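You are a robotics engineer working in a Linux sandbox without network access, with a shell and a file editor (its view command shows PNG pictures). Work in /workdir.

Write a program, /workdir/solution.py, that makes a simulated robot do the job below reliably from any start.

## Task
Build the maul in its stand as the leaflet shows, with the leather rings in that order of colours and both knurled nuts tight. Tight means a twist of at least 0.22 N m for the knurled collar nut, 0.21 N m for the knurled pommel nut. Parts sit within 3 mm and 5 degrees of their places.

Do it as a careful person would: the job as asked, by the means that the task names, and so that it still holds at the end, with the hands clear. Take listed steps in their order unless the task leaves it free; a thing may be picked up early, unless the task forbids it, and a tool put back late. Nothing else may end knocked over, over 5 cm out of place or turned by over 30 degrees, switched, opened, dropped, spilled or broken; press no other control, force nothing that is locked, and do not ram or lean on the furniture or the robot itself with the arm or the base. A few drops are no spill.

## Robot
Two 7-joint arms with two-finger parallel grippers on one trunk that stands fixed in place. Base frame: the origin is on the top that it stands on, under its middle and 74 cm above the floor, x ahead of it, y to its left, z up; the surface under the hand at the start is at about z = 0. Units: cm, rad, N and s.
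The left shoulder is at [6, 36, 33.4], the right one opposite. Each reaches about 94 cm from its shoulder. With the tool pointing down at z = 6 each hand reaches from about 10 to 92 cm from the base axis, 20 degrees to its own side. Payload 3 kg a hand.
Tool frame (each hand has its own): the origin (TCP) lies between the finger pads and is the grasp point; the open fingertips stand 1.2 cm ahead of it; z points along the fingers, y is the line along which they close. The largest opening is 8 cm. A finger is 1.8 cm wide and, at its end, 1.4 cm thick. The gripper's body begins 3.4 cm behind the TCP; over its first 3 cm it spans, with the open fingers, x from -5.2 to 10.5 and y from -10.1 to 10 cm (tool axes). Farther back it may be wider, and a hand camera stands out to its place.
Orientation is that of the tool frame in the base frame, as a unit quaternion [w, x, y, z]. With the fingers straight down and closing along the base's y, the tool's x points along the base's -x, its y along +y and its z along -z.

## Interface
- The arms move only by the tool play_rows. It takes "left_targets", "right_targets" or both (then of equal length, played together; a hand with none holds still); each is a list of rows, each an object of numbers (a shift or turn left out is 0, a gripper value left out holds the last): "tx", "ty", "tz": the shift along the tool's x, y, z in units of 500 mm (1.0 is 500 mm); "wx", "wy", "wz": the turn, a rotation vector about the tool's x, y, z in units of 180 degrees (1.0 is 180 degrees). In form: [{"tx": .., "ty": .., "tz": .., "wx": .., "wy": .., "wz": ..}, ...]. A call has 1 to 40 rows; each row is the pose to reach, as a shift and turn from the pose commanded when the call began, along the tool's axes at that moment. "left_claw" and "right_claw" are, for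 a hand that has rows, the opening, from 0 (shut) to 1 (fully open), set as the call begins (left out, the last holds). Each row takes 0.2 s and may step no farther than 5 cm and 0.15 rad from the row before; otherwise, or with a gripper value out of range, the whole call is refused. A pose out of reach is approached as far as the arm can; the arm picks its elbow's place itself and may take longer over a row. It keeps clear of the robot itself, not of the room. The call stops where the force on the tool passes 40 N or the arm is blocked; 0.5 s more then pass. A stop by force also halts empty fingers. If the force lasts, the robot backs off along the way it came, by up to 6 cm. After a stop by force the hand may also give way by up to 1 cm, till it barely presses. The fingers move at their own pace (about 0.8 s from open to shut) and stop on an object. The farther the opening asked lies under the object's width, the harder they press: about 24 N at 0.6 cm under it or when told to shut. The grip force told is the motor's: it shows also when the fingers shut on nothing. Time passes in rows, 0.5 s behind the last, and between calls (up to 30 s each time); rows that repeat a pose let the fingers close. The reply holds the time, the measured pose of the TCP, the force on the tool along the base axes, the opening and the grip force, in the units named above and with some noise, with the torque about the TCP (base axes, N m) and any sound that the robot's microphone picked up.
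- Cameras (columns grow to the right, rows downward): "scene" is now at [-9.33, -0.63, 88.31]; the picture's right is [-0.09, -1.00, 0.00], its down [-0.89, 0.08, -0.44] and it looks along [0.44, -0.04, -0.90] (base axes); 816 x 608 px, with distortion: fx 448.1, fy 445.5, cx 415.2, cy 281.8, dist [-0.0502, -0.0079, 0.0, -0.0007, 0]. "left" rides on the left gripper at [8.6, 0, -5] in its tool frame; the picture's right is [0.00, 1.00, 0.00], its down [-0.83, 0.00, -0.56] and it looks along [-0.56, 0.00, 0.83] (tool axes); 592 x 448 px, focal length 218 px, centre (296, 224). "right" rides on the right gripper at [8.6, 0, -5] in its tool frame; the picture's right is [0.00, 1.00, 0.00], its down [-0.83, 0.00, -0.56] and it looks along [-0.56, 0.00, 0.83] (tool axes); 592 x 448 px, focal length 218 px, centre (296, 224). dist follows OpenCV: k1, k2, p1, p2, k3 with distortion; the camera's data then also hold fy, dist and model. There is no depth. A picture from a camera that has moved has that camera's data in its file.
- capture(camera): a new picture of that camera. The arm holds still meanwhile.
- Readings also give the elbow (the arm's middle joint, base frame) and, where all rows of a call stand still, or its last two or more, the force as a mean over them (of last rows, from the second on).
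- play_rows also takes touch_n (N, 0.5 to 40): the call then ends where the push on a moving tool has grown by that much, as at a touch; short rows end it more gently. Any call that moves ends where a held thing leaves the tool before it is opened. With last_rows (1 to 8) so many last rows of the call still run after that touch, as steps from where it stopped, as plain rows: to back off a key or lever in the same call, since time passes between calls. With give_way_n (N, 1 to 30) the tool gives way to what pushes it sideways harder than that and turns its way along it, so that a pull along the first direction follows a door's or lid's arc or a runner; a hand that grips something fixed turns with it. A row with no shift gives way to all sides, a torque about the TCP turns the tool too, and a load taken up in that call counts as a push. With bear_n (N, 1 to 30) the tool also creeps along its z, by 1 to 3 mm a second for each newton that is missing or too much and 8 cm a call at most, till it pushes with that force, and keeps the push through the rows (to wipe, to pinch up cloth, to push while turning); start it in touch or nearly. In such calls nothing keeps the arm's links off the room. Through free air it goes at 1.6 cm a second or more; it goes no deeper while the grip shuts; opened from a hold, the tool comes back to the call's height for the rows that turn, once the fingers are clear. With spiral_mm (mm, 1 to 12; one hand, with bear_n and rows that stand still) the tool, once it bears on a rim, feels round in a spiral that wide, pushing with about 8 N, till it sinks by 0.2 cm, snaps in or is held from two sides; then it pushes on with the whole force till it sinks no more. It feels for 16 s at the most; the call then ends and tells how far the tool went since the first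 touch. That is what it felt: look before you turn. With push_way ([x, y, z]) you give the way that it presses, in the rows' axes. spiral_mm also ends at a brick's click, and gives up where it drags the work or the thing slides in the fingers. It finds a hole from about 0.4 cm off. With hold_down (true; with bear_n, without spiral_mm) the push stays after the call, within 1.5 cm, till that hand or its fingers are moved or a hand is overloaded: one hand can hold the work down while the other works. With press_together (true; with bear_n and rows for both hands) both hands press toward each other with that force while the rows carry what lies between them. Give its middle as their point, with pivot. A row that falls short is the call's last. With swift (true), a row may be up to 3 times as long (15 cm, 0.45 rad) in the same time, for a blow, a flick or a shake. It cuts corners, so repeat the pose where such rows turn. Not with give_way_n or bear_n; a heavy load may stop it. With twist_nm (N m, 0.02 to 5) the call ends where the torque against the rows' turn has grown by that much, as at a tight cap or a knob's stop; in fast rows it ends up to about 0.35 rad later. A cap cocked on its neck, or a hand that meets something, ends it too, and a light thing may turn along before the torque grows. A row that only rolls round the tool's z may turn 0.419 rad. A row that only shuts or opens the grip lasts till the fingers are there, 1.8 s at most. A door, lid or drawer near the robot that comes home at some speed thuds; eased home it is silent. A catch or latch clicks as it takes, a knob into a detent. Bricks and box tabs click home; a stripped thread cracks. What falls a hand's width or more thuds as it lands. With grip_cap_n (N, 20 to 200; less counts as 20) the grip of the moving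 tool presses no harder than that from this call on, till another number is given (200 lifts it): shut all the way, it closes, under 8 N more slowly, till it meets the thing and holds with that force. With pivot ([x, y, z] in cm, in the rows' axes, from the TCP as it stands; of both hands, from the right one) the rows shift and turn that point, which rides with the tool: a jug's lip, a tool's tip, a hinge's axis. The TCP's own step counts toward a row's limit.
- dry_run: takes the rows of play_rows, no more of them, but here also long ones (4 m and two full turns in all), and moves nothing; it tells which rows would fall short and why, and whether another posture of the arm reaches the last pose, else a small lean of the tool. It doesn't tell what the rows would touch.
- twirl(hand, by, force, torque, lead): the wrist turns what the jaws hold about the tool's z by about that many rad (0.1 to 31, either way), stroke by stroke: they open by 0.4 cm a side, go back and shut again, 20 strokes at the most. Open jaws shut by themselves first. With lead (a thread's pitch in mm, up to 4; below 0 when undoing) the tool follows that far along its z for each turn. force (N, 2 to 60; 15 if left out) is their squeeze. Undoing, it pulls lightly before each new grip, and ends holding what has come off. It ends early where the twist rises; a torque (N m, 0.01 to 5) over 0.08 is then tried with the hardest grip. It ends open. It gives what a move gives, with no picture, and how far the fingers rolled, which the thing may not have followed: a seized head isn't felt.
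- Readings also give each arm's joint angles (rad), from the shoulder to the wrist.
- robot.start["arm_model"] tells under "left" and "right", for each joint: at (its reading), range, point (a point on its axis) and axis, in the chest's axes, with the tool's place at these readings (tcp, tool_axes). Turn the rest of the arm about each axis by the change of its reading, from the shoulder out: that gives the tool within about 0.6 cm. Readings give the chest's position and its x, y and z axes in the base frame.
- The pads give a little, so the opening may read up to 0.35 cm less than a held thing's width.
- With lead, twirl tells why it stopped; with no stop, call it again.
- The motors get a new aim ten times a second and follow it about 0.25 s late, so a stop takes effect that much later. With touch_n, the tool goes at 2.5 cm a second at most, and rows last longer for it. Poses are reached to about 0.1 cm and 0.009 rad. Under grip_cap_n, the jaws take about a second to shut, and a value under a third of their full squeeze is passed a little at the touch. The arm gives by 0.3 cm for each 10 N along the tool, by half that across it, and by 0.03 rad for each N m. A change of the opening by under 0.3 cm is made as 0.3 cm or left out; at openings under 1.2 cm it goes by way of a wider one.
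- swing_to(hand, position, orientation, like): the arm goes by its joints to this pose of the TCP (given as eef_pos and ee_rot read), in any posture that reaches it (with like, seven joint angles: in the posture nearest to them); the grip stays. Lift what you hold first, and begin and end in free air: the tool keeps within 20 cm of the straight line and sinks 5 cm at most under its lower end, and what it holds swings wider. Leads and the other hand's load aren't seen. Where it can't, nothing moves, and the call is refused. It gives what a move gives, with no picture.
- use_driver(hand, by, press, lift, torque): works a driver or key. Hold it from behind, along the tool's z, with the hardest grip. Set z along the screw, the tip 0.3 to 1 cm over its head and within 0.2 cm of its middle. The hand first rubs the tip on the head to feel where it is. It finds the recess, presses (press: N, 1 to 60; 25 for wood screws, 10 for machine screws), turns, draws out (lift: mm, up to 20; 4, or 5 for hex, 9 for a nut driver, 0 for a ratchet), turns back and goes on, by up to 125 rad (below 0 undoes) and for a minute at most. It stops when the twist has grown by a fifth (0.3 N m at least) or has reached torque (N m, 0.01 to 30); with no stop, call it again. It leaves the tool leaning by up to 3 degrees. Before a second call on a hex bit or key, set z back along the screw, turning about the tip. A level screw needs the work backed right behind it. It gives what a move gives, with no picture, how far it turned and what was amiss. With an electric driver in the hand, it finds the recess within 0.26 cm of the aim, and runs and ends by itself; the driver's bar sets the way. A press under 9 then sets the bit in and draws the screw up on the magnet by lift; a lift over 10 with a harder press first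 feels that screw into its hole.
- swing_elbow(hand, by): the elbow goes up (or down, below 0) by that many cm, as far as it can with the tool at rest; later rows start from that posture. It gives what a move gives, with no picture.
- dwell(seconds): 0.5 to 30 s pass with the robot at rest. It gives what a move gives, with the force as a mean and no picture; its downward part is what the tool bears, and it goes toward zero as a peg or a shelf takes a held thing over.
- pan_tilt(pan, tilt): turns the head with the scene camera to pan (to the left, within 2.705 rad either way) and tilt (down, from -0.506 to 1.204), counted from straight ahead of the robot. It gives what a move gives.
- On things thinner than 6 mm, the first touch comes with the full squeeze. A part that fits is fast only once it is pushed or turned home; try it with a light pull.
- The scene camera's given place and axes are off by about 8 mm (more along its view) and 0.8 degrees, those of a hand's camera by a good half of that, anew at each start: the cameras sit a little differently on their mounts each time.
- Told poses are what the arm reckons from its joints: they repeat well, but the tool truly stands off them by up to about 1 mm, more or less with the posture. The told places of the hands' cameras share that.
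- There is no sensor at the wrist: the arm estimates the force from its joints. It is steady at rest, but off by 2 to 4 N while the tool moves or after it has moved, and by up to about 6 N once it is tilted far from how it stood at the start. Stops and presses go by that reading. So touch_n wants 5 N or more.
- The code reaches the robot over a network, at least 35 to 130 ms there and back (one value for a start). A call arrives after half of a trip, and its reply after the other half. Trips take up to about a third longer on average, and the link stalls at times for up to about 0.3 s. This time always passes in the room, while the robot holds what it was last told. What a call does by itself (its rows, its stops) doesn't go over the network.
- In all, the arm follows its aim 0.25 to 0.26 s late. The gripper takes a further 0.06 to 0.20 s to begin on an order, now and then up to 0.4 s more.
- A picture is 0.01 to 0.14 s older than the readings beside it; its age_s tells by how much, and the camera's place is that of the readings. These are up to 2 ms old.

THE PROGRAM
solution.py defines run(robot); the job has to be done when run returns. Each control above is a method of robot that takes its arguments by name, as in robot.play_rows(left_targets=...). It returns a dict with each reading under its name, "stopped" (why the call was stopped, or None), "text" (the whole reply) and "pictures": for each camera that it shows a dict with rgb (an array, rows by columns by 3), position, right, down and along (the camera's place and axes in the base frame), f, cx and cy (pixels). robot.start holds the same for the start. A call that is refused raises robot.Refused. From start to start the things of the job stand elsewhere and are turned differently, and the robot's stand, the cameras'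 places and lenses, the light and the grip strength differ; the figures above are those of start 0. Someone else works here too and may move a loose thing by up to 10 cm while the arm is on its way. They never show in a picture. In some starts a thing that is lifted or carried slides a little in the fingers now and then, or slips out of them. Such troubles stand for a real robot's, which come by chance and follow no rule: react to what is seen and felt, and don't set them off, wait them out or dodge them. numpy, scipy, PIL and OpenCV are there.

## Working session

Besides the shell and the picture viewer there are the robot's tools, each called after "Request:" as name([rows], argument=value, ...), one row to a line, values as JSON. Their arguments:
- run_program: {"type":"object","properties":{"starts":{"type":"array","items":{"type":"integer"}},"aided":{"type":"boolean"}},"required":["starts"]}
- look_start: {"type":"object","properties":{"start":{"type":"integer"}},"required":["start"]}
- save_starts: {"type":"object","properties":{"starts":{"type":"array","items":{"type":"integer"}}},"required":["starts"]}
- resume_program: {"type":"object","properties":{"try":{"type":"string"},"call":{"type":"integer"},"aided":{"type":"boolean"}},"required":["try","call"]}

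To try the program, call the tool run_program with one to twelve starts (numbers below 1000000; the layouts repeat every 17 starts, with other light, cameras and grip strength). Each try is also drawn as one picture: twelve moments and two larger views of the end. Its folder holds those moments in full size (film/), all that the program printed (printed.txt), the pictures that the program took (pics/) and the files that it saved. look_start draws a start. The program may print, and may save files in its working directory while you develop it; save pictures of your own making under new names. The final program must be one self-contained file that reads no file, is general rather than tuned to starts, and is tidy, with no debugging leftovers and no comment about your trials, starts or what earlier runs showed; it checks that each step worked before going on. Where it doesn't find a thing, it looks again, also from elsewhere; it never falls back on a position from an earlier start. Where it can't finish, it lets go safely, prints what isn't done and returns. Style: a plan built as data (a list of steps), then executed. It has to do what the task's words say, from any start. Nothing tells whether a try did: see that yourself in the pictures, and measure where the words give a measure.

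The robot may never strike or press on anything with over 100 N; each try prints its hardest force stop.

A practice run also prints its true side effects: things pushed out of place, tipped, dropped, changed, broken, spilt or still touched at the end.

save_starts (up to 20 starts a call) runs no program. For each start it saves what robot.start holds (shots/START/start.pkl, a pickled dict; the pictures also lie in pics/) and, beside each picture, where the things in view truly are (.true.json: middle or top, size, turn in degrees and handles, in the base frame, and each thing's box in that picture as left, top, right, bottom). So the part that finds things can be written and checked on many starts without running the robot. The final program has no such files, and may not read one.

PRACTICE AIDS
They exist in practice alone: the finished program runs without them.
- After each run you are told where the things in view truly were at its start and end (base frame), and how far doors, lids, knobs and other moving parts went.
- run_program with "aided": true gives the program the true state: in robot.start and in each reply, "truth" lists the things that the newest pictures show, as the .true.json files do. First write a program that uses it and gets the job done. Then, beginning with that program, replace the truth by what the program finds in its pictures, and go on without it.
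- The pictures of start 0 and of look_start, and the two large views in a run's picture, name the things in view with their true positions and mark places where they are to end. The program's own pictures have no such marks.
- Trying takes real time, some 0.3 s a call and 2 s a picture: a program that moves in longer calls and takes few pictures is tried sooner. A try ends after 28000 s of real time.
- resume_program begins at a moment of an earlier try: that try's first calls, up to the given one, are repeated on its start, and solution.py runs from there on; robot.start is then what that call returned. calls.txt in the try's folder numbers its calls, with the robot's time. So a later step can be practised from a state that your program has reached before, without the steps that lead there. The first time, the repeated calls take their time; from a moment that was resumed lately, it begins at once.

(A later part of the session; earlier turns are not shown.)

```bash
cd /workdir && cat src/0_head.py src/a_geom.py src/d_see.py
```

```text
"""Builds the stacked leather maul in its stand. Lengths are in cm, angles in rad."""

from dataclasses import dataclass
from itertools import dropwhile, islice, product

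import cv2
import numpy as np
from scipy.ndimage import maximum_filter
from scipy.optimize import least_squares
from scipy.sparse.csgraph import dijkstra
from scipy.spatial.transform import Rotation

# ---------------------------------------------------------------- the parts and the plan


@dataclass(frozen=True)
class Part:
    name: str
    colour: tuple
    profile: tuple  # (radius, height) pairs from the foot upward
    hole: float     # radius of its bore
    grip: float     # height of the grasp point over the foot

    @property
    def radius(self):
        return max(radius for radius, _ in self.profile)

    @property
    def height(self):
        return self.profile[-1][1]

    @property
    def bulk(self):
        """Radius and height of its body; of the core, that is its foot."""
        return (FOOT_ACROSS / 2, 1.0) if self is CORE else (self.radius, self.height)

    @property
    def falls(self):
        """The angles at which it can come to rest when it has toppled."""
        return [np.pi / 2 + 0.068 * (self is CORE)] + [np.pi] * (self in (COLLAR, POMMEL))

    @property
    def period(self):
        """The turn after which it looks the same, lying on its side."""
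        return np.pi if len(self.profile) == 2 else 2 * np.pi

    @property
    def play(self):
        """The angle by which it can cock on the rod."""
        bore, length = 2 * self.hole, self.height - 0.2
        return np.arccos(2 * CORE.profile[-1][0] / np.hypot(bore, length)) - np.arctan2(length, bore)

    @property
    def opening(self):
        """An opening of the fingers that clears it."""
        return max(2 * self.radius + 1.4, 3.5)


@dataclass(frozen=True)
class Step:
    action: str
    part: Part = None
    seat: float = 0.0     # height at which the part's foot is to end
    guided: bool = False  # the part is too heavy, and its way too long, to let it slide down the rod
    twist: float = 0.0    # N m that count as tight
    pitch: float = 0.0

    @property
    def adds_part(self):
        return self.action in ("insert", "thread")

    @property
    def top(self):
        """How high the stack on the rod reaches after it."""
        return self.seat + self.part.bulk[1]

    def __str__(self):
        return self.action.replace("_", " ") + (f" ({self.part.name})" if self.part else "")


def leather_ring(shade, *colour):
    return Part(shade + " leather ring", colour, ((1.6, 0), (1.6, 1.0)), 0.43, 1.35)


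# A tone is lightness, red over green and green over blue, as log ratios to the bench's mat.
# A colour is a pair of tones: plain, and with the light glancing off it.
MAT = (0, 0, 0), (0.05, 0, 0)
PAPER = (0.8, 0.10, 0.09), (1.2, 0.10, 0.09)
BRASS = (0.25, 0.33, 0.98), (0.85, 0.22, 0.80)
WOOD_TONE = 0.38, 0.30, 0.45
USUAL_LIGHT = 4.2, -0.05, 0.02  # the mat's own tone in a picture with no colour cast

CORE = Part("core", ((0.4, 0.08, 0.07), (1.05, 0.06, 0.05)),
            ((0.55, 1.0), (0.55, 8.6), (0.385, 8.6), (0.385, 20.4)), 0.0, 18.8)
WASHER = Part("brass washer", BRASS, ((2.4, 0), (2.4, 0.8)), 0.62, 1.35)
HEAD = Part("nylon head", ((0.75, 0.10, 0.10), (1.1, 0.08, 0.07)), ((2.6, 0), (2.6, 6.0)), 0.62, 5.2)
COLLAR = Part("collar nut", BRASS, ((1.88, 0), (1.88, 1.05), (1.65, 1.6)), 0.62, 1.35)
BLACK = leather_ring("black", (-0.66, 0.11, 0.09), (-0.25, 0.08, 0.04))
CREAM = leather_ring("cream", (0.55, 0.17, 0.28), (0.72, 0.15, 0.22))
BROWN = leather_ring("brown", (-0.23, 0.55, 0.46), (0.08, 0.39, 0.22))
RED = leather_ring("red", (-0.32, 1.04, 0.13), (0.06, 0.66, 0.05))
BUTT = Part("butt plate", ((0.7, 0.08, 0.05), (1.05, 0.07, 0.03)), ((1.7, 0), (1.7, 0.8)), 0.43, 1.35)
POMMEL = Part("pommel nut", BRASS,
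              ((1.4, 0), (1.4, 1.6), (1.35, 1.77), (1.21, 1.91), (1.01, 2.02), (0.3, 2.2)), 0.43, 1.5)

PLAN = [
    Step("look_around"),
    Step("make_room"),
    Step("insert", CORE, 1.2),
    Step("thread", WASHER, 2.2, guided=True),
    Step("thread", HEAD, 3.0, guided=True),
    Step("thread", COLLAR, 10.05, guided=True),
    Step("tighten_from_the_side", COLLAR, 9.0, twist=0.22, pitch=0.175),
    Step("thread", BLACK, 10.6),
    Step("thread", CREAM, 11.6),
    Step("thread", BROWN, 12.6),
    Step("thread", BROWN, 13.6),
    Step("thread", RED, 14.6),
    Step("thread", BROWN, 15.6),
    Step("thread", BROWN, 16.6),
    Step("thread", CREAM, 17.6),
    Step("thread", BLACK, 18.6),
    Step("thread", BUTT, 19.6),
    Step("thread", POMMEL, 21.05),
    Step("tighten_from_above", POMMEL, 20.4, twist=0.21, pitch=0.125),
]

FOOT_ACROSS, SOCKET_ACROSS, SOCKET_TOP, ROD_TIP = 3.4, 3.48, 2.0, 21.6

# ---------------------------------------------------------------- geometry

UP = np.array([0.0, 0.0, 1.0])
TOOL_DOWN = np.diag([-1.0, 1.0, -1.0])


def rot(vector):
    return Rotation.from_rotvec(vector).as_matrix()


def rotvec(matrix):
    return Rotation.from_matrix(matrix).as_rotvec()


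def tool_axes(yaw, tilt=0.0):
    """Fingers down with the camera looking along yaw; tilt swings the fingers that way."""
    return rot([0, 0, yaw]) @ rot([0, -tilt, 0]) @ TOOL_DOWN


def heading(angle):
    return np.array([np.cos(angle), np.sin(angle), 0.0])


def bearing(vector):
    return float(np.arctan2(vector[1], vector[0]))


def wrap(angle, period=2 * np.pi):
    return (angle + period / 2) % period - period / 2


def at(point, z):
    return np.array([point[0], point[1], z], float)


def unit(vectors):
    return vectors / np.maximum(np.linalg.norm(vectors, axis=-1, keepdims=True), 1e-9)


def righting(direction):
    """The smallest turn that makes a direction point straight up."""
    return rot(unit(np.cross(direction, UP)) * np.arccos(np.clip(direction[..., 2:], -1, 1)))


def gap(a, b):
    """Distance between two points as seen from above."""
    return float(np.hypot(a[0] - b[0], a[1] - b[1]))


def spokes(count):
    angles = np.arange(count) * 2 * np.pi / count
    return np.stack([np.cos(angles), np.sin(angles), np.zeros(count)], 1)


def level_grid(centre, half, step):
    """Points on a level rectangle around a centre, as rows along x and columns along y."""
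    x, y = (step * np.arange(-round(h / step), round(h / step) + 1) for h in np.broadcast_to(half, 2))
    return np.stack(np.meshgrid(x, y, [0.0], indexing="ij"), -1)[:, :, 0] + centre


# ---------------------------------------------------------------- outlines
# An outline is an array of edge points and their tangents, shaped (2, points, 3).


def placed(outline, origin, axes=np.eye(3)):
    points, tangents = outline @ axes.T
    return np.array([points + origin, tangents])


def joined(*outlines):
    return np.concatenate(outlines, 1)


def rim(radius, z, count=48):
    return np.array([radius * spokes(count) + z * UP, np.cross(UP, spokes(count))])


def segment(start, end, spacing=0.25):
    start, end = np.array(start, float), np.array(end, float)
    shares = np.linspace(0.12, 0.88, int(np.linalg.norm(end - start) / spacing) + 1)[:, None]
    return np.array([start + shares * (end - start), np.ones_like(shares) * unit(end - start)])


def hexagon(across, z):
    """A level hexagon with one flat facing along x."""
    side = segment([across / 2, -across / 12 ** 0.5, z], [across / 2, across / 12 ** 0.5, z])
    return joined(*(placed(side, 0, rot(k * np.pi / 3 * UP)) for k in range(6)))


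def stand_outline():
    corners = np.array([[1, 1, 0], [-1, 1, 0], [-1, -1, 0], [1, -1, 0]])
    bolts = [placed(rim(0.55, 1.75, 12), corner * [2.2, 4.77, 0]) for corner in corners]
    socket = placed(joined(hexagon(SOCKET_ACROSS, SOCKET_TOP), hexagon(5.4, SOCKET_TOP)), 0, rot(np.pi / 2 * UP))
    return joined(socket, *bolts)


def tip_outline(eye, top):
    """The threaded tip of the rod: its end, its sides and the lower border of its thread."""
    toward = unit(at(eye, 0))
    side, ahead = 0.4 * np.cross(UP, toward), spokes(32) @ toward
    return joined(rim(0.31, top, 32)[:, ahead < -0.3], rim(0.4, top - 1.35, 32)[:, ahead > 0.3],
                  *(segment(s * side + (top - 1.35) * UP, s * side + top * UP, 0.12) for s in (-1, 1)))


def part_outline(part, eye):
    """The edges of a part that show from the eye, all in the part's own axes."""
    pieces = []
    if part is CORE:
        for edge, end_shows in ((hexagon(FOOT_ACROSS, 0.0), eye[2] < 0), (hexagon(FOOT_ACROSS, 1.0), eye[2] > 1)):
            pieces.append(edge[:, end_shows | (((eye - edge[0]) * np.cross(edge[1], UP)).sum(1) > 0)])
    rims = np.array([rim(radius, z) for radius, z in [(0, part.profile[0][1]), *part.profile, (0, part.height)]])
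    slopes = np.diff(rims[:, 0], axis=0)
    normals = unit(np.cross(rims[1:, 1], slopes))
    facing = ((eye - rims[1:, 0]) * normals).sum(-1) > 0
    creased = (normals[:-1] * normals[1:]).sum(-1) < 0.6
    for edge, shows in zip(rims[1:-1], (facing[:-1] != facing[1:]) | facing[:-1] & creased):
        if np.ptp(edge[0, :, 0]) > 2:
            pieces.append(edge[:, shows])
    for face, spoke in np.argwhere(facing != np.roll(facing, 1, 1)):
        pieces.append(segment(rims[face, 0, spoke], rims[face + 1, 0, spoke], 0.25 + part.height / 60))
    if part is POMMEL:
        pieces.append(rims[2][:, facing[1]])
    if part.hole and (eye[2] < 0 or eye[2] > part.height and part is not POMMEL):
        pieces.append(rim(part.hole, part.height * (eye[2] > 0), 20))
    return joined(*pieces)


# ---------------------------------------------------------------- seeing


def tone(rgb):
    """Lightness, red over green and green over blue, on a scale where the light is an offset."""
    return np.log(np.maximum(rgb, 0) + 4) @ np.array([[1 / 3, 1, 0], [1 / 3, -1, 1], [1 / 3, 0, -1]], np.float32)


def likeness(tones, colour):
    """From 1 where the tones match a colour to 0; vivid colours get more leeway."""
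    plain, glancing = np.array(colour)
    leeway = 0.07 + 0.12 * np.hypot(plain[1], plain[2]) + np.array([0.16, 0, 0])
    off, sheen = (tones - plain) / leeway, (glancing - plain) / leeway
    off -= np.clip(off @ sheen / (sheen @ sheen), 0, 1)[..., None] * sheen
    return np.exp(-0.5 * (off ** 2).sum(-1)).astype(np.float32)


class View:
    """A picture and the pose of its camera, corrected by the way the camera sits on its mount."""

    FINGER_ROW = 286

    def __init__(self, picture, mount=np.zeros(6)):
        self.picture = picture
        self.rgb = np.asarray(picture["rgb"], np.float32)
        left, _, right = np.linalg.svd(np.stack([picture[key] for key in ("right", "down", "along")], 1))
        self.given = np.array(picture["position"]), left @ right
        self.eye, self.axes = self.given
        self.correct(mount)

    def correct(self, mount):
        eye, axes = self.given
        self.eye, self.axes = eye + axes @ mount[:3], axes @ rot(mount[3:])

    def project(self, points):
        lens = self.picture
        local = (points - self.eye) @ self.axes
        flat = local[..., :2] / np.maximum(local[..., 2:], 0.1)
        if "dist" in lens:
            square = np.minimum((flat ** 2).sum(-1, keepdims=True), 2)
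            flat = flat * (1 + lens["dist"][0] * square + lens["dist"][1] * square ** 2)
        return flat * [lens["f"], lens.get("fy", lens["f"])] + [lens["cx"] - 0.5, lens["cy"] - 0.5]

    def shows(self, points):
        """Which points lie in the picture, short of a hand's own fingers."""
        pixels = self.project(points)
        height, width = self.rgb.shape[:2]
        bottom = height - 3 if "dist" in self.picture else self.FINGER_ROW
        return ((pixels > 2) & (pixels < [width - 3, bottom])).all(-1)

    def sample(self, pixels):
        maps = np.clip(pixels, -9, 9999).astype(np.float32).reshape(-1, pixels.shape[-2], 2)
        return cv2.remap(self.rgb, maps, None, cv2.INTER_LINEAR).reshape(*pixels.shape[:-1], 3)

    def tones(self, points):
        return tone(self.sample(self.project(points)))

    def light(self, grid, seen):
        """The tone that the mat would have at each point of a level grid, as told by bare mat and wood."""
        tones = self.tones(grid)
        casts = level_grid(0, 0.28, 0.02).reshape(-1, 3)[:, [2, 0, 1]]
        samples = tones[seen][::seen.sum() // 1000 + 1] - USUAL_LIGHT - casts[:, None]
        votes = sum((np.abs(samples - ground) < [0.7, 0.03, 0.04]).all(-1).sum(1) for ground in (0, WOOD_TONE))
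        light = USUAL_LIGHT + casts[np.argmax(votes * (1 - 5 * (casts ** 2).sum(1)))]
        offsets = tones - np.where((tones - light)[..., 1:].sum(-1, keepdims=True) > 0.38, WOOD_TONE, 0)
        for spread in ([0.7, 0.06, 0.09], [0.4, 0.06, 0.09]):
            bare = seen & (np.abs(offsets - light) < spread).all(-1)
            if bare.sum() > 50:
                light = np.median(offsets[bare], 0)
        blur = 3.0 / gap(grid[0, 0], grid[0, 1])
        weight, shade = (cv2.GaussianBlur(np.float32(bare * values), None, blur)
                         for values in (1, offsets[..., 0] - light[0]))
        return light + (shade / (weight + 0.05))[..., None] * [1, 0, 0]

    def daylight(self, centre, leaflet=None):
        """The same for the whole bench around a place."""
        grid = level_grid(at(centre, 0), 25, 0.5)
        hidden = leaflet.hides(self.eye, grid) if leaflet else np.False_
        return np.median(self.light(grid, self.shows(grid) & ~hidden), (0, 1))

    def normals(self, points, tangents):
        """Pixels of outline points and the directions across the outline there."""
        pixels = self.project(points)
        along = unit(self.project(points + 0.01 * tangents) - pixels)
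        return pixels, along[..., ::-1] * [1, -1]

    def contrast(self, points, tangents):
        """From 0 to 1: how plainly the picture has an edge at each outline point."""
        pixels, across = self.normals(points, tangents)
        colours = np.log([self.sample(pixels + side * across) + 10 for side in (-1, -3, 1, 3)])
        narrow, wide = ((colours[:2] - colours[2:]) ** 2).sum(-1)
        return narrow / (narrow + 0.1 * wide + 0.02)

    def edges(self, outline, reach):
        """The strongest edge within reach pixels across each outline point, and the direction across."""
        pixels, across = self.normals(*outline)
        steps = np.arange(-reach - 1, reach + 1.01, 0.25)
        lines = pixels[:, None] + steps[:, None] * across[:, None]
        colours = sum(self.sample(lines + side * across[:, None, ::-1] * [1, -1]) for side in (-1, 0, 1))
        slope = np.linalg.norm(colours[:, 8:] - colours[:, :-8], axis=2)
        near = np.abs(np.arange(slope.shape[1]) - slope.argmax(1)[:, None]) < 7
        weights = np.maximum(slope - 0.7 * slope.max(1, keepdims=True), 0) * near + 1e-9
        return pixels + (weights @ steps[4:-4] / weights.sum(1))[:, None] * across, across

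    def search(self, outline, shifts):
        """The shift at which an outline best meets the picture's edges, and how well."""
        shifts = shifts.reshape(-1, 3)
        scores = self.contrast(outline[0] + shifts[:, None], outline[1]).mean(1)
        return scores.max(), shifts[scores.argmax()]


def fit(model, guess, spread, reaches=(3, 2, 2)):
    """Refine parameters, known to about their spread, until model's (view, outline) pairs lie on edges.

    Also gives the share of the outline points that then have an edge within a pixel."""
    guess = found = np.array(guess, float)
    for reach in reaches:
        edges = [view.edges(outline, reach) for view, outline in model(found)]

        def misses(values):
            return np.concatenate([((view.project(outline[0]) - pixels) * across).sum(1)
                                   for (view, outline), (pixels, across) in zip(model(values), edges)])

        def costs(values):
            off = misses(values) * 4 / reach
            return np.append(reach / 4 * np.sign(off) * np.log1p(off ** 2) ** 0.5, 0.5 * (values - guess) / spread)

        found = least_squares(costs, found, x_scale=spread, max_nfev=25).x
    return found, float(np.mean(np.abs(misses(found)) < 1))


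@dataclass(eq=False)
class Sighting:
    part: Part
    foot: np.ndarray   # where it rests on the bench
    score: float
    yaw: float = 0.0
    fall: float = 0.0  # how far it has toppled toward its yaw

    @property
    def lies(self):
        return 0 < self.fall < np.pi

    @property
    def size(self):
        """Radius and height of the room that it takes."""
        radius, height = self.part.bulk
        return (np.hypot(radius, height / 2), 2 * radius) if self.lies else (self.part.radius, self.part.height)

    @property
    def pose(self):
        """The middle of the part's own foot, and its axes."""
        radius, height = self.part.bulk
        axes = rot(self.yaw * UP) @ rot([0, self.fall, 0])
        return self.foot + np.abs(axes[2]) @ [radius, 0, height / 2] * UP - height / 2 * axes[:, 2], axes

    def outline(self, view):
        origin, axes = self.pose
        return placed(part_outline(self.part, (view.eye - origin) @ axes), origin, axes)


def sharpen(view, thing):
    """Fit a sighting to a fraction of a pixel."""
    outline = placed(thing.outline(view), -thing.foot)
    found, _ = fit(lambda values: [(view, placed(outline, at(values, 0), rot(values[2] * UP)))],
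                   [*thing.foot[:2], 0], np.array([0.5, 0.5, 0.2 if thing.part is CORE or thing.lies else 1e-3]))
    thing.foot, thing.yaw = at(found, 0), thing.yaw + found[2]


def examine(view, part, foot, fall):
    """The best fits of a part's outline near a place, toppled by the given angle and turned any way."""
    step, leeway = np.linalg.norm(view.eye - foot) / view.picture["f"] * 1.5, 2.4 if part is HEAD else 1.2
    yaws, sparse = np.arange(6) * np.pi / 18 if part is CORE else [0.0], 1
    if 0 < fall < np.pi:
        yaws, sparse = np.arange(0, part.period, 0.03 if part is CORE else 0.15), 3
        leeway += 1.2 * (part is not CORE)
    options = [Sighting(part, foot, 0.0, yaw, fall) for yaw in yaws]
    for thing in options:
        outline = thing.outline(view)
        _, shift = view.search(outline[:, ::sparse], level_grid(0, leeway, max(step, leeway / 12)))
        thing.score, shift = view.search(outline, level_grid(shift, step, step / 3))
        thing.foot = foot + shift
    options.sort(key=lambda thing: -thing.score)
    if not options[0].lies:
        return options[:1]
    best = options[:2] + [thing for thing in options if np.cos(thing.yaw - options[0].yaw) < -0.9][:2]
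    for thing in best:
        sharpen(view, thing)
        thing.score = view.contrast(*thing.outline(view)).mean()
    return best


def looks_like(view, thing, light):
    """From 0 to 1: whether it has the part's colour, and a hole where it should have one."""
    part, (origin, axes) = thing.part, thing.pose
    facing = unit(view.eye - origin) @ axes[:, 2]
    face, domed = part.bulk[1] * (facing > 0), part is POMMEL and facing > 0
    end, middle = (view.tones(placed(ring, origin, axes)[0])
                   for ring in (rim(0.67 * part.bulk[0], face - 0.5 * domed), rim(0.25, face)))
    back = view.tones(origin + 2 * part.hole * UP + np.linspace(0.3, 0.7, 20)[:, None] * part.height * axes[:, 2])
    dark = (np.median(end[:, 0]) - np.percentile(middle[:, 0], 20)) / 0.3
    hole = np.clip(2 - dark if domed else dark, 0, 1)
    if part in (CORE, BLACK) or thing.lies and abs(facing) < 0.45:
        hole = 1.0
    return likeness(np.median(back if thing.lies else end, 0) - light, part.colour) ** 0.3 * (0.6 + 0.4 * hole)


def find_parts(view, parts, upset, centre, half, leaflet, least):
    """Sightings of loose parts within a rectangle: patches of their colour that also have their outline.

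    The upset ones among them are also sought lying on their side or upside down."""
    step = 0.25
    grid = level_grid(at(centre, 0), half, step)
    light = view.light(grid, view.shows(grid) & ~leaflet.hides(view.eye, grid))
    distance = np.linalg.norm(level_grid(0, 5, step), axis=2)
    sightings = []
    for part, fall in [(part, fall) for part in parts for fall in [0.0] + part.falls * (part in upset)]:
        radius, height = part.bulk
        tops = grid + (radius if 0 < fall < np.pi else 0.8 * height) * UP
        seen = view.shows(tops) & ~leaflet.hides(view.eye, tops)
        inside, around = distance < radius, (distance > radius + 0.8) & (distance < radius + 1.8)
        kernel = np.float32(inside / inside.sum() - 0.7 * around / around.sum())
        patch = cv2.filter2D(likeness(view.tones(tops) - light, part.colour) * seen, -1, kernel)
        peaks = np.argwhere((patch == maximum_filter(patch, 13)) & (patch > 0.12) & seen)
        for cell in sorted(map(tuple, peaks), key=lambda cell: -patch[cell])[:9]:
            for sighting in examine(view, part, grid[cell], fall):
                sighting.score *= looks_like(view, sighting, light[cell]) * (0.95 if fall else 1)
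                sightings.append(sighting)
    kept = []
    for sighting in sorted(sightings, key=lambda sighting: -sighting.score):
        if sighting.score > least and all(gap(sighting.foot, other.foot) > 2.6 for other in kept):
            kept.append(sighting)
    return kept


def find_stand(view, centre, half):
    """Where the stand is: all green, with mat and no paper around it; or None."""
    step = 0.4
    grid = level_grid(at(centre, 1.5), half, step)
    seen = view.shows(grid)
    tones = view.tones(grid) - view.light(grid, seen)
    size = np.abs(level_grid(0, 9, step))[..., :2]
    inside, near, far = ((size < np.add([3.3, 5.7], margin)).all(-1) for margin in (0, 1, 3))

    def share(image, mask):
        return cv2.filter2D(np.float32(image * seen), -1, np.float32(mask / mask.sum()))

    green = np.clip(-10 * tones[..., 1] - 0.6, 0, 1)
    score = share(green, inside) - share(green + likeness(tones, PAPER), far & ~near)
    score *= np.minimum(2.5 * share(likeness(tones, MAT), far & ~near), 1)
    cell = np.unravel_index(score.argmax(), score.shape)
    return at(grid[cell], 0) if score[cell] > 0.45 else None


def calibrate(views, mount, stand, leeway, known=False):
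    """How a camera sits on its mount, where the stand is, and how well the views bear that out."""
    outline = stand_outline()

    def model(values):
        for view in views:
            view.correct(values[:6])
        return [(view, placed(outline, values[6:9], rot(values[9] * UP))) for view in views]

    def misses(values):
        pixels = [view.project(shape[0]) - mark for (view, shape), mark in zip(model(values), marks)]
        return np.append(np.concatenate(pixels) / 10, (values - guess) / spread)

    guess = np.array([*mount, *stand, 0.0])
    spread = np.array([0.6] * 3 + [0.015] * 3 + ([0.01] * 4 if known else [3, 3, 0.01, 0.01]))
    shifts = level_grid(0, leeway, 0.15)
    marks = [view.project(shape[0] + view.search(shape, shifts)[1]) for view, shape in model(guess)]
    found, quality = fit(model, least_squares(misses, guess, x_scale=spread, loss="soft_l1").x, spread, (3, 3, 2, 2))
    return found[:6], at(found[6:8], 0), quality


@dataclass
class Leaflet:
    """The leaning board of instructions, whose drawings must not be taken for parts."""

    edge: np.ndarray  # middle of its lower edge
    yaw: float

    HALF_WIDTH, LENGTH, LEAN = 21.0, 30.6, np.pi / 6

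    @property
    def axes(self):
        """Into the board, along its lower edge, and up its slope."""
        return rot(self.yaw * UP) @ rot([0, self.LEAN, 0])

    def hides(self, eye, points):
        eye, points = (eye - self.edge) @ self.axes, (points - self.edge) @ self.axes
        share = eye[0] / np.where(points[..., 0] == eye[0], 1e-6, eye[0] - points[..., 0])
        _, side, up = np.moveaxis(eye + share[..., None] * (points - eye), -1, 0)
        return (share > 0) & (share < 1) & (np.abs(side) < self.HALF_WIDTH + 0.5) & (up > -1) & (up < self.LENGTH + 1)

    def border(self, margin):
        """Points that lie a margin inside the board's lower edge and the lower ends of its sides."""
        side = self.HALF_WIDTH - margin
        points = [(0, y, margin) for y in np.linspace(-19, 19, 14)]
        points += [(0, y, z) for y in (-side, side) for z in np.linspace(2, 10, 5)]
        return np.array(points) @ self.axes.T + self.edge


def find_leaflet(view, stand):
    """The leaflet behind the stand: paper inside its border and none outside."""
    light = view.daylight(stand)
    places = level_grid(stand + [16, 0, 0], (9, 18), 0.4).reshape(-1, 3)
    options = []
    for yaw in np.linspace(-0.2, 0.2, 17):
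        inside, outside = (likeness(view.tones(Leaflet(places[:, None], yaw).border(margin)) - light, PAPER).mean(1)
                           for margin in (0.4, -0.4))
        options.append((np.max(inside - outside), Leaflet(places[np.argmax(inside - outside)], yaw)))
    score, leaflet = max(options, key=lambda option: option[0])
    return leaflet if score > 0.15 else None


def find_core_rise(view, foot):
    """How far over its place the upright core's tip shows, and how plainly: its sides end there, in an arc."""
    toward, rises = unit(at(view.eye - foot, 0)), np.arange(-0.2, 1.0, 0.04)
    side, top = 0.4 * np.cross(UP, toward), CORE.height + 0.1
    arc = rim(0.31, top, 32)[:, spokes(32) @ toward < -0.3]
    below, above = (joined(*(segment(s * side + z * UP, s * side + (z + 0.5) * UP, 0.06) for s in (-1, 1)))
                    for z in (top - 0.7, top))
    places = foot + (rises[:, None, None] * UP + np.linspace(-0.4, 0.4, 17)[:, None] * side)[:, :, None]
    scores = sum(sign * view.contrast(points + places, tangents).mean(-1)
                 for sign, (points, tangents) in zip((1, 1, -1), (arc, below, above)))
    scores = scores.max(1) - 0.2 * np.abs(rises)
    return rises[scores.argmax()], scores.max()


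def find_held(view, part, foot, axes, tcp, tool, standing):
    """The pose of a part between the fingers, where it may have slid or swung from the pose expected.

    One picture cannot tell a slide downward from one toward the camera. So a part that still stands on the
    bench is taken to have slid level, and a lifted one downward. Of the long core, only the swing is told."""
    if part is CORE:
        outline, play = hexagon(FOOT_ACROSS, 1.0), np.full(3, 0.002)
    else:
        outline = part_outline(part, (view.eye - foot) @ axes)
        play = np.array([0.3, 0.1, 0.002] if standing else [0.002, 0.1, 0.3])
    ways = np.array([np.cross(tool[:, 1], UP), tool[:, 1], UP])

    def pose(values):
        turn = rot(values[3] * tool[:, 1])
        return tcp + turn @ (foot - tcp) + values[:3] @ ways, turn @ axes @ rot(values[4] * UP)

    def model(values):
        return [(view, placed(outline * (1 + values[5] * (1 - UP)), *pose(values)))]

    shares = level_grid([0 if standing else -2, 0, 0], 0 if part is CORE else (2.4, 2), 0.2).reshape(-1, 3)
    slides = (shares[:, [0, 1, 0]] * play) @ ways
    options = []
    for swing in np.linspace(-0.45, 0.45, 2 * round(4 * part.grip) + 1):
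        score, shift = view.search(model(np.array([0, 0, 0, swing, 0, 0]))[0][1], slides)
        options.append((score - 0.1 * abs(swing) - 0.03 * np.linalg.norm(shift), [*(ways @ shift), swing, 0, 0]))
    _, guess = max(options, key=lambda option: option[0])
    spread = np.array([*np.maximum(play, [0, 0.03, 0]), 0.1, 0.01 if part is CORE else 1e-3, 0.03])
    return pose(fit(model, guess, spread)[0])


def find_axis(view, outline, axis):
    """Where an outline that belongs on the maul's axis shows, close to where it is expected."""
    _, shift = view.search(placed(outline, axis), level_grid(0, 0.27, 0.03))
    found, _ = fit(lambda values: [(view, placed(outline, at(values, 0)))], (axis + shift)[:2], np.full(2, 0.03), [1.5])
    return at(found, 0)


def find_gap(view, nut, seat):
    """How high a nut on the rod stands over its seat; None if it does not show."""
    outline = placed(part_outline(nut, view.eye - seat - 0.5 * UP), seat)
    aside = np.linspace(-0.2, 0.2, 9)[:, None, None] * unit(np.cross(UP, view.eye - seat))
    _, shift = view.search(outline, aside + np.arange(-0.3, 1.5, 0.04)[:, None] * UP)
    found, quality = fit(lambda values: [(view, placed(outline, values))], shift, np.array([0.01, 0.01, 0.3]), (2, 1.5))
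    return found[2] if quality > 0.4 else None


def sits_at(view, part, foot, leaflet):
    """Whether a view from above shows a part at a place on the maul's axis, by its far edge and its colour."""
    if part is CORE:
        rise, score = find_core_rise(view, foot)
        print("sits", rise, score)  # DEV
        return rise < 0.45 and score > 0.9
    eye = view.eye - foot
    outline = part_outline(part, eye)
    far = (outline[0] @ unit(at(eye, 0)) < 0.2 * part.radius) & (outline[0, :, 2] > part.height / 2)
    beside_rod = np.abs(outline[0] @ unit(np.cross(UP, eye))) > 0.65
    edge, shift = view.search(placed(outline[:, far & beside_rod], foot), level_grid(0, 0.2, 0.04))
    colour = looks_like(view, Sighting(part, foot + shift, edge), view.daylight(foot, leaflet))
    print("sits", edge, colour)  # DEV
    return edge > 0.55 and colour > 0.4
```

```bash
cd /workdir && cat src/b_kin.py src/c_arm.py
```

```text
# ---------------------------------------------------------------- kinematics


class Chain:
    """Kinematics of one arm; every method takes one set of joint angles or a batch of them."""

    def __init__(self, model, chest, chest_axes):
        self.ref = np.array(model["at"])
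        self.low, self.high = np.array(model["range"]).T
        self.points = np.array(model["point"]) @ chest_axes + chest
        self.axes = unit(np.array(model["axis"]) @ chest_axes)
        self.tcp = np.array(model["tcp"]) @ chest_axes + chest
        self.tool_ref = (np.array(model["tool_axes"]) @ chest_axes).T
        self.shoulder = self.points[0]
        self.skew = np.cross(np.eye(3), self.axes[:, None])

    def links(self, q):
        """Turn and shift of each link from the reference posture, the fixed base first."""
        angle = (np.asarray(q) - self.ref)[..., None, None]
        own = np.eye(3) + np.sin(angle) * self.skew + (1 - np.cos(angle)) * (self.skew @ self.skew)
        moved = self.points[..., None] - own @ self.points[..., None]
        turns = np.zeros(angle.shape[:-3] + (8, 3, 3)) + np.eye(3)
        shifts = np.zeros(angle.shape[:-3] + (8, 3, 1))
        for j in range(7):
            turns[..., j + 1, :, :] = turns[..., j, :, :] @ own[..., j, :, :]
            shifts[..., j + 1, :, :] = shifts[..., j, :, :] + turns[..., j, :, :] @ moved[..., j, :, :]
        return turns, shifts[..., 0]

    def tool(self, q):
        turns, shifts = self.links(q)
        return turns[..., 7, :, :] @ self.tcp + shifts[..., 7, :], turns[..., 7, :, :] @ self.tool_ref

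    def solve(self, q, pos, axes, rounds):
        """Smallest joint change that brings the tool to a pose; also the miss in cm and the agility."""
        for step in range(rounds + 1):
            turns, shifts = self.links(q)
            tcp = turns[:, 7] @ self.tcp + shifts[:, 7]
            twist = rotvec(axes @ (turns[:, 7] @ self.tool_ref).transpose(0, 2, 1))
            error = np.concatenate([(pos - tcp) / 40, twist], 1)
            spin = (turns[:, :7] @ self.axes[..., None])[..., 0]
            lever = tcp[:, None] - (turns[:, :7] @ self.points[..., None])[..., 0] - shifts[:, :7]
            jacobian = np.concatenate([np.cross(spin, lever) / 40, spin], 2)
            square = jacobian.transpose(0, 2, 1) @ jacobian
            if step == rounds:
                return q, 40 * np.linalg.norm(error, axis=1), np.sqrt(np.abs(np.linalg.det(square)))
            change = (jacobian @ np.linalg.solve(square + 1e-3 * np.eye(6), error[..., None]))[..., 0]
            q = q + change / np.maximum(1, np.abs(change).max(1, keepdims=True) / 0.4)
            middle = (self.low[6] + self.high[6]) / 2
            if rounds > 10:
                q[:, 6] = middle + wrap(q[:, 6] - middle)
                q[:, :6] = np.clip(q[:, :6], self.low[:6] + 0.15, self.high[:6] - 0.15)

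    def slack(self, q):
        """How far the joint nearest to an end stop is from it."""
        return np.minimum(q - self.low, self.high - q).min(-1)

    def seeds(self, pos, count, rng):
        """Elbow-up postures that face each of the given places, from plain to wide-swung."""
        reach = np.repeat(pos - self.shoulder, count, 0)
        spread = np.tile(np.linspace(0, 1, count) ** 0.5, len(pos))[:, None]
        q = rng.uniform(-1, 1, (len(reach), 7)) * spread * [1.4, 0.9, 1.4, 0.6, 1.6, 0.7, 0.0]
        q += [0.0, 0.1, 0.0, 2.2, 0.0, 1.0, -0.8]
        q[:, 0] += np.arctan2(reach[:, 1], reach[:, 0]) * self.axes[0, 2]
        return q

    def body(self):
        """Balls that wrap the arm in its reference posture, as rows of link, centre and radius."""
        shoulder, _, upper_end, elbow, wrist, _, _ = self.points
        upper = unit(upper_end - shoulder)
        fore = self.axes[4] * np.sign(self.axes[4] @ (wrist - elbow))
        side, hinge, tool = self.axes[1], self.axes[3], self.tool_ref[:, 2]
        bend = self.axes[5] * np.sign(self.axes[0, 2])
        roll = self.tcp + ((wrist - self.tcp) @ tool) * tool
        balls = [(0, at(shoulder, z) + [x, y, 0], r) for x, y, z, r in
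                 [(0, 0, 9, 8.9), (0, 0, 1, 8), (-8, 4, 2, 7), (-8, -4, 2, 7), (-6, 0, 8, 7)]]
        balls += [(1, at(shoulder, z), 6.2) for z in (16, 22)]
        for s in (-1, 1):
            balls += [(1, shoulder + s * 7.5 * side, 6.3), (1, shoulder + s * 3.5 * side - 7 * UP, 6.2),
                      (2, shoulder + s * 3.5 * side + 7 * upper, 6.2), (3, elbow + s * 5.5 * hinge, 6.0),
                      (3, (elbow + shoulder + 25 * upper) / 2 + s * 3 * hinge, 6.0),
                      (4, (elbow + wrist - 30 * fore) / 2 + s * 3 * hinge, 6.0)]
        balls += [(2, shoulder + d * upper, 6.2) for d in (13, 19, 25)]
        balls += [(5, wrist - d * fore + s * bend, r) for d, s, r in
                  [(29, 0, 6.2), (23, 0, 6.2), (18, 3.5, 5.5), (12, 7.5, 4.5), (6, 8.5, 4.5), (0, 7.5, 5.8)]]
        balls += [(6, wrist + 0.5 * bend, 5.6), (6, (wrist + roll) / 2, 5.2)]
        balls += [(6, roll + d * tool, 5.0) for d in (-5, -1, 3, 7)]
        hand = [(0, y, z, 3.1) for y in (-7.8, -4, 0, 4, 7.8) for z in (-6, -9)]
        return balls + self.on_tool(hand + [(-3, 0, -7, 2.75), (0, 6, -13, 3.4), (0, -6, -13, 3.4)])

    def on_tool(self, balls):
        return [(7, self.tcp + self.tool_ref @ ball[:3], ball[3]) for ball in balls]

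    def place(self, balls, q):
        """Centres of the balls in each posture, and their radii."""
        link, centres, radii = map(np.array, zip(*balls))
        turns, shifts = self.links(q)
        return np.einsum("...sij,sj->...si", turns[..., link, :, :], centres) + shifts[..., link, :], radii


def ball_gaps(centres, radii, others, other_radii):
    """Smallest gap between two sets of balls, for each posture."""
    square = ((centres ** 2).sum(-1)[..., None] + (others ** 2).sum(-1)[..., None, :]
              - 2 * centres @ np.swapaxes(others, -1, -2))
    return (np.sqrt(np.maximum(square, 0)) - radii[:, None] - other_radii).min((-1, -2))


def find_way(nodes, free):
    """The nodes that lead from the first node to the second by free steps, with corners cut; or none."""
    costs = ((nodes[:, None] - nodes) ** 2).sum(2) + 0.2
    known = set()
    for _ in range(150):
        before = dijkstra(costs, indices=1, return_predecessors=True)[1]
        if before[0] < 0:
            break
        way = [0]
        while way[-1] != 1:
            way.append(before[way[-1]])
        for a, b in set(zip(way, way[1:])) - known:
            known.add((a, b))
            if not free(nodes[a], nodes[b]):
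                costs[a, b] = costs[b, a] = np.inf
        if np.isfinite(costs[way[:-1], way[1:]]).all():
            stops = [0]
            while stops[-1] != 1:
                stops.append(next(b for b in way[::-1] if free(nodes[stops[-1]], nodes[b])))
            return list(nodes[stops[1:]])
    return []


def solid(origin, yaw, faces):
    """A convex body from faces given as (outward normal, a point on the face) in its own axes."""
    turn = rot([0, 0, yaw])
    normals = unit(np.array([face[0] for face in faces], float)) @ turn.T
    points = np.array([face[1] for face in faces], float) @ turn.T + at(origin, 0)
    return normals, (normals * points).sum(1)


class Room:
    """What the arms keep clear of: upright posts (x, y, radius, top) and convex solids."""

    def __init__(self):
        self.posts = {}
        self.solids = {}

    def gaps(self, centres, radii, ignore=()):
        least = np.full(centres.shape[:-1], 50.0)
        for name, (x, y, radius, top) in self.posts.items():
            if name not in ignore:
                out, over = np.hypot(centres[..., 0] - x, centres[..., 1] - y) - radius, centres[..., 2] - top
                outside = np.hypot(np.maximum(out, 0), np.maximum(over, 0))
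                least = np.minimum(least, outside + np.minimum(np.maximum(out, over), 0))
        for name, (normals, offsets) in self.solids.items():
            if name not in ignore:
                least = np.minimum(least, (centres @ normals.T - offsets).max(-1))
        return (least - radii).min(-1)

# ---------------------------------------------------------------- moving an arm


class Retry(Exception):
    """A step went wrong in a way that a fresh attempt may cure."""


@dataclass
class Load:
    """A part between the fingers, with its foot and its axes in the tool's axes."""

    part: Part
    foot: np.ndarray
    axes: np.ndarray

    @property
    def balls(self):
        heights = np.arange(min(self.part.height / 2, 1.5), self.part.height, 1.5)
        return [(*(self.foot + z * self.axes[:, 2]), max(self.part.radius, 2.0 * (z < 2))) for z in heights]


class Arm:
    """One arm: its readings, the pose last commanded, and motions that are checked before they run."""

    SELF_MARGIN = 2.5  # nearer than this to the robot's own body, the controller may refuse
    FINGER = [(0.4, 0.7, 0.5, 0.8), (-0.4, 0.7, 0.5, 0.8), (0, 1, -0.9, 1.2), (0, 1.7, -2.4, 1.4)]
    CAMERA = [(9.2, 0, -5.8, 2.0), (6.2, 0, -7.7, 1.6), (3.8, 0, -8.8, 1.6)]

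    def __init__(self, robot, readings, name, room):
        self.robot, self.readings, self.name, self.room = robot, readings, name, room
        self.chain = Chain(readings["arm_model"][name], np.array(readings["chest position"]),
                           np.array(readings["chest axes"]))
        self.balls = self.chain.body()
        self.rng = np.random.default_rng(0)
        self.aim = self.pos, self.axes
        self.other = None
        self.parking = None  # the posture in which it keeps out of the other arm's way
        self.visited = []    # postures that its swings have passed through
        self.load = None
        self.views = []      # its camera's views of the stand
        self.mount = np.zeros(6)
        self.axis = None     # where this arm reckons the middle of the stand to be

    @property
    def pos(self):
        return np.array(self.readings[self.name + "_eef_pos"], float)

    @property
    def axes(self):
        return Rotation.from_quat(np.roll(self.readings[self.name + "_ee_rot"], -1)).as_matrix()

    @property
    def joints(self):
        return np.array(self.readings[self.name + "_joint angles"], float)

    @property
    def width(self):
        return self.readings[self.name + "_width"]

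    @property
    def moment(self):
        return np.array(self.readings[self.name + "_moment"], float)

    @property
    def is_parked(self):
        return self.parking is not None and np.abs(self.joints - self.parking).max() < 0.3

    @property
    def load_pose(self):
        """The foot and the axes of the held part, in the base frame."""
        return self.pos + self.axes @ self.load.foot, self.axes @ self.load.axes

    def hold(self, part, foot, axes):
        self.load = Load(part, (foot - self.pos) @ self.axes, self.axes.T @ axes)

    def send(self, control, **arguments):
        try:
            reply = getattr(self.robot, control)(**arguments)
        except self.robot.Refused as refusal:
            raise Retry(f"{control} was refused: {refusal}") from None
        self.readings.update(reply)
        return reply

    def look(self):
        return View(self.send("capture", camera=self.name)["pictures"][self.name], self.mount)

    # Rows

    def rows(self, poses):
        pos, axes = self.aim
        keys = ("tx", "ty", "tz", "wx", "wy", "wz")
        return [dict(zip(keys, map(float, [*((p - pos) @ axes / 50), *(rotvec(axes.T @ a) / np.pi)])))
                for p, a in poses]

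    def follow(self, poses, opening=None, **options):
        """Play the poses as rows; true if the last one was reached with no stop."""
        if opening is not None:
            options[self.name + "_claw"] = float(np.clip(opening / 8, 0, 1))
        for first in range(0, len(poses), 40):
            batch = poses[first:first + 40]
            reply = self.send("play_rows", **{self.name + "_targets": self.rows(batch)}, **options)
            pos, axes = batch[-1]
            turned = np.linalg.norm(rotvec(axes.T @ self.axes)) < 0.02
            short = "out of reach" in reply["text"] or np.linalg.norm(pos - self.pos) > 0.8
            if reply["stopped"] or short or "bear_n" in options:
                self.aim = self.pos, axes if turned else self.axes
                return False
            self.aim = pos, axes
        return True

    def line(self, pos, axes=None, pace=4.0, **options):
        """Move straight to a pose, easing in and out, by at most pace cm a row."""
        start, start_axes = self.aim
        turn = rotvec(start_axes.T @ (start_axes if axes is None else axes))
        count = int(np.ceil(np.pi / 2 * max(np.linalg.norm(pos - start) / pace, np.linalg.norm(turn) / 0.13, 0.1)))
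        shares = (1 - np.cos(np.pi * np.arange(1, count + 1) / count)) / 2
        return self.follow([(start + s * (pos - start), start_axes @ rot(s * turn)) for s in [*shares, 1.0]],
                           **options)

    def reach(self, pos, axes=None, **options):
        if not self.line(pos, axes, **options):
            raise Retry(f"the {self.name} hand was held up on its way")

    def grip(self, opening, **options):
        self.follow([self.aim] * 2, opening, **options)

    # Clearance and planning

    def clearance(self, q, opening=None, ignore=(), other=None):
        """Gaps that the arm and its load keep from the room and from the robot itself, in each posture."""
        half = (self.width if opening is None else opening) / 2
        low = [(x, s * (half + y), z, r) for s in (-1, 1) for x, y, z, r in self.FINGER]
        low += self.load.balls if self.load else []
        balls = self.balls + self.chain.on_tool(self.CAMERA + low)
        link, number = np.array([ball[0] for ball in balls]), np.arange(len(balls))
        centres, radii = self.chain.place(balls, q)
        others = self.other.chain.place(self.other.balls, self.other.joints if other is None else other)
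        moving, far, near = link >= 2, link >= 6, link <= 1
        high = moving & (number < len(balls) - len(low))
        return np.array([np.minimum(self.room.gaps(centres[:, moving], radii[moving], ignore),
                                    (centres[:, high, 2] - radii[high]).min(1) + 1.0),
                         np.minimum(ball_gaps(centres[:, moving], radii[moving], *others),
                                    ball_gaps(centres[:, far], radii[far], centres[:, near], radii[near]))])

    def trace(self, q, pos, axes, opening, ignore):
        """Follow tool paths from postures as the controller would: end postures and the worst margins."""
        worst = np.inf
        for step in range(pos.shape[1]):
            q, miss, agility = self.chain.solve(q, pos[:, step], axes[:, step], 4)
            gaps = np.where(miss < 0.3, self.clearance(q, opening, ignore, self.other.parking), -50)
            worst = np.minimum(worst, [*gaps, self.chain.slack(q), agility])
        return q, worst

    def rank(self, paths, opening=None, ignore=(), bias=0.0, seeds=10):
        """Ways to run the given tool paths, best first, as (merit, path number, first posture)."""
        pos = np.array([[p for p, _ in path] for path in paths])
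        axes = np.array([[a for _, a in path] for path in paths])
        number = np.repeat(np.arange(len(paths)), seeds)
        q = self.chain.seeds(pos[:, -1], seeds, self.rng)
        q, miss, _ = self.chain.solve(q, pos[number, -1], axes[number, -1], 30)
        q, number = q[miss < 0.05], number[miss < 0.05]
        if not len(q):
            return []
        q, (room, body, slack, agility) = self.trace(q, pos[number, ::-1], axes[number, ::-1], opening, ignore)
        tightest = np.minimum(room, body - self.SELF_MARGIN)
        merit = (np.minimum(tightest, 1.5) + 0.4 * np.minimum(tightest, 4.0) + 4 * np.minimum(slack, 0.35)
                 + 2 * np.minimum(agility, 0.6) - 0.5 * np.abs(q[:, 4]) - 0.5 * np.abs(wrap(q[:, 2]))
                 - 0.1 * np.abs(q - self.joints).max(1) + (np.zeros(len(paths)) + bias)[number])
        good = np.flatnonzero((room > 0) & (body > 0.3) & (slack > 0.1) & (agility > 0.08))
        return [(merit[i], number[i], q[i]) for i in good[np.argsort(-merit[good])]]

    def can_follow(self, path, opening=None, ignore=()):
        """Whether the tool path can be run from the present posture."""
        _, (room, body, slack, _) = self.trace(self.joints[None], np.array([[p for p, _ in path]]),
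                                               np.array([[a for _, a in path]]), opening, ignore)
        if min(room[0], body[0]) < -0.3 or slack[0] < 0.03:
            return False
        return "every row is in reach" in self.send("dry_run", **{self.name + "_targets": self.rows(path)})["text"]

    def route(self, goal):
        """Postures leading to the goal, found among random ones that keep the hand high and its load upright."""
        ends = np.array([self.joints, goal])
        plumb = self.load.axes[:, 2] if self.load else -UP

        def lean(q):
            return np.arccos(np.clip(self.chain.tool(q)[1][:, 2] @ plumb, -1, 1))

        def margins(q):
            pos, axes = self.chain.tool(q)
            lowest = pos[:, 2] + np.minimum(axes[:, 2] @ self.load.foot if self.load else 0, -1.5)
            return np.array([*self.clearance(q), lowest])

        def allowed(q):
            from_ends = np.abs(q[:, None] - ends).max(2)
            wanted = np.minimum((at_ends + from_ends).min(2) - 0.4, [[2.5], [1.5 * self.SELF_MARGIN], [5.0]])
            return (margins(q) > wanted).all(0) & (lean(q) < steepest) & (self.chain.slack(q) > -0.02)

        def free(a, b):
            return allowed(np.linspace(a, b, int(np.abs(a - b).max() / 0.04) + 2)).all()

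        at_ends = margins(ends)[:, None]
        steepest = max(0.17 if self.load and self.load.part is CORE else 1.1, lean(ends).max() + 0.1)
        if free(*ends):
            return [goal]
        q = ends[0] + np.clip(self.rng.uniform(-0.25, 1.25, (800, 1)), 0, 1) * (ends[1] - ends[0])
        spread, shake = self.rng.uniform(0, 1, (len(q), 1)), self.rng.normal(0, 0.3, (2, *q.shape))
        pos, axes = self.chain.tool(q + spread * shake[0])
        pos += spread * self.rng.uniform(-0.5, 0.5, spread.shape) * (pos - self.chain.shoulder)
        pos[:, 2] = self.rng.uniform(12 + (self.load.part.grip if self.load else 0), 48, len(q))
        q = self.chain.solve(q + spread * shake[1], pos, righting(axes @ plumb) @ axes, 10)[0]
        q = np.array([*q, *self.visited[-20:]])
        return find_way(np.concatenate([ends, q[allowed(q)]]), free)

    def swing(self, goal, pose=None):
        """Travel by the joints to a posture, in legs short enough to keep to the route; true if there is a way."""
        stops = [self.joints]
        for posture in self.route(goal):
            for legs in range(1, 8):
                way = self.chain.tool(np.linspace(stops[-1], posture, 2 * legs + 1))[0]
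                bulge = way[1::2] - (way[:-1:2] + way[2::2]) / 2
                if np.linalg.norm(bulge, axis=1).max() < 9 and bulge[:, 2].min() > -3:
                    break
            stops += list(np.linspace(stops[-1], posture, legs + 1)[1:])
        self.visited += stops[:-1]
        for posture in stops[1:]:
            pos, axes = pose if pose is not None and posture is stops[-1] else self.chain.tool(posture)
            orientation = np.roll(Rotation.from_matrix(axes).as_quat(), 1)
            try:
                reply = self.send("swing_to", hand=self.name, position=pos.tolist(),
                                  orientation=orientation.tolist(), like=posture.tolist())
            except Retry:
                return False
            if reply["stopped"] or np.linalg.norm(self.pos - pos) > 1.0:
                self.aim = self.pos, self.axes
                raise Retry(f"the {self.name} arm was stopped on its way: {reply['stopped'] or 'it fell short'}")
            self.aim = pos, axes
        return len(stops) > 1
```

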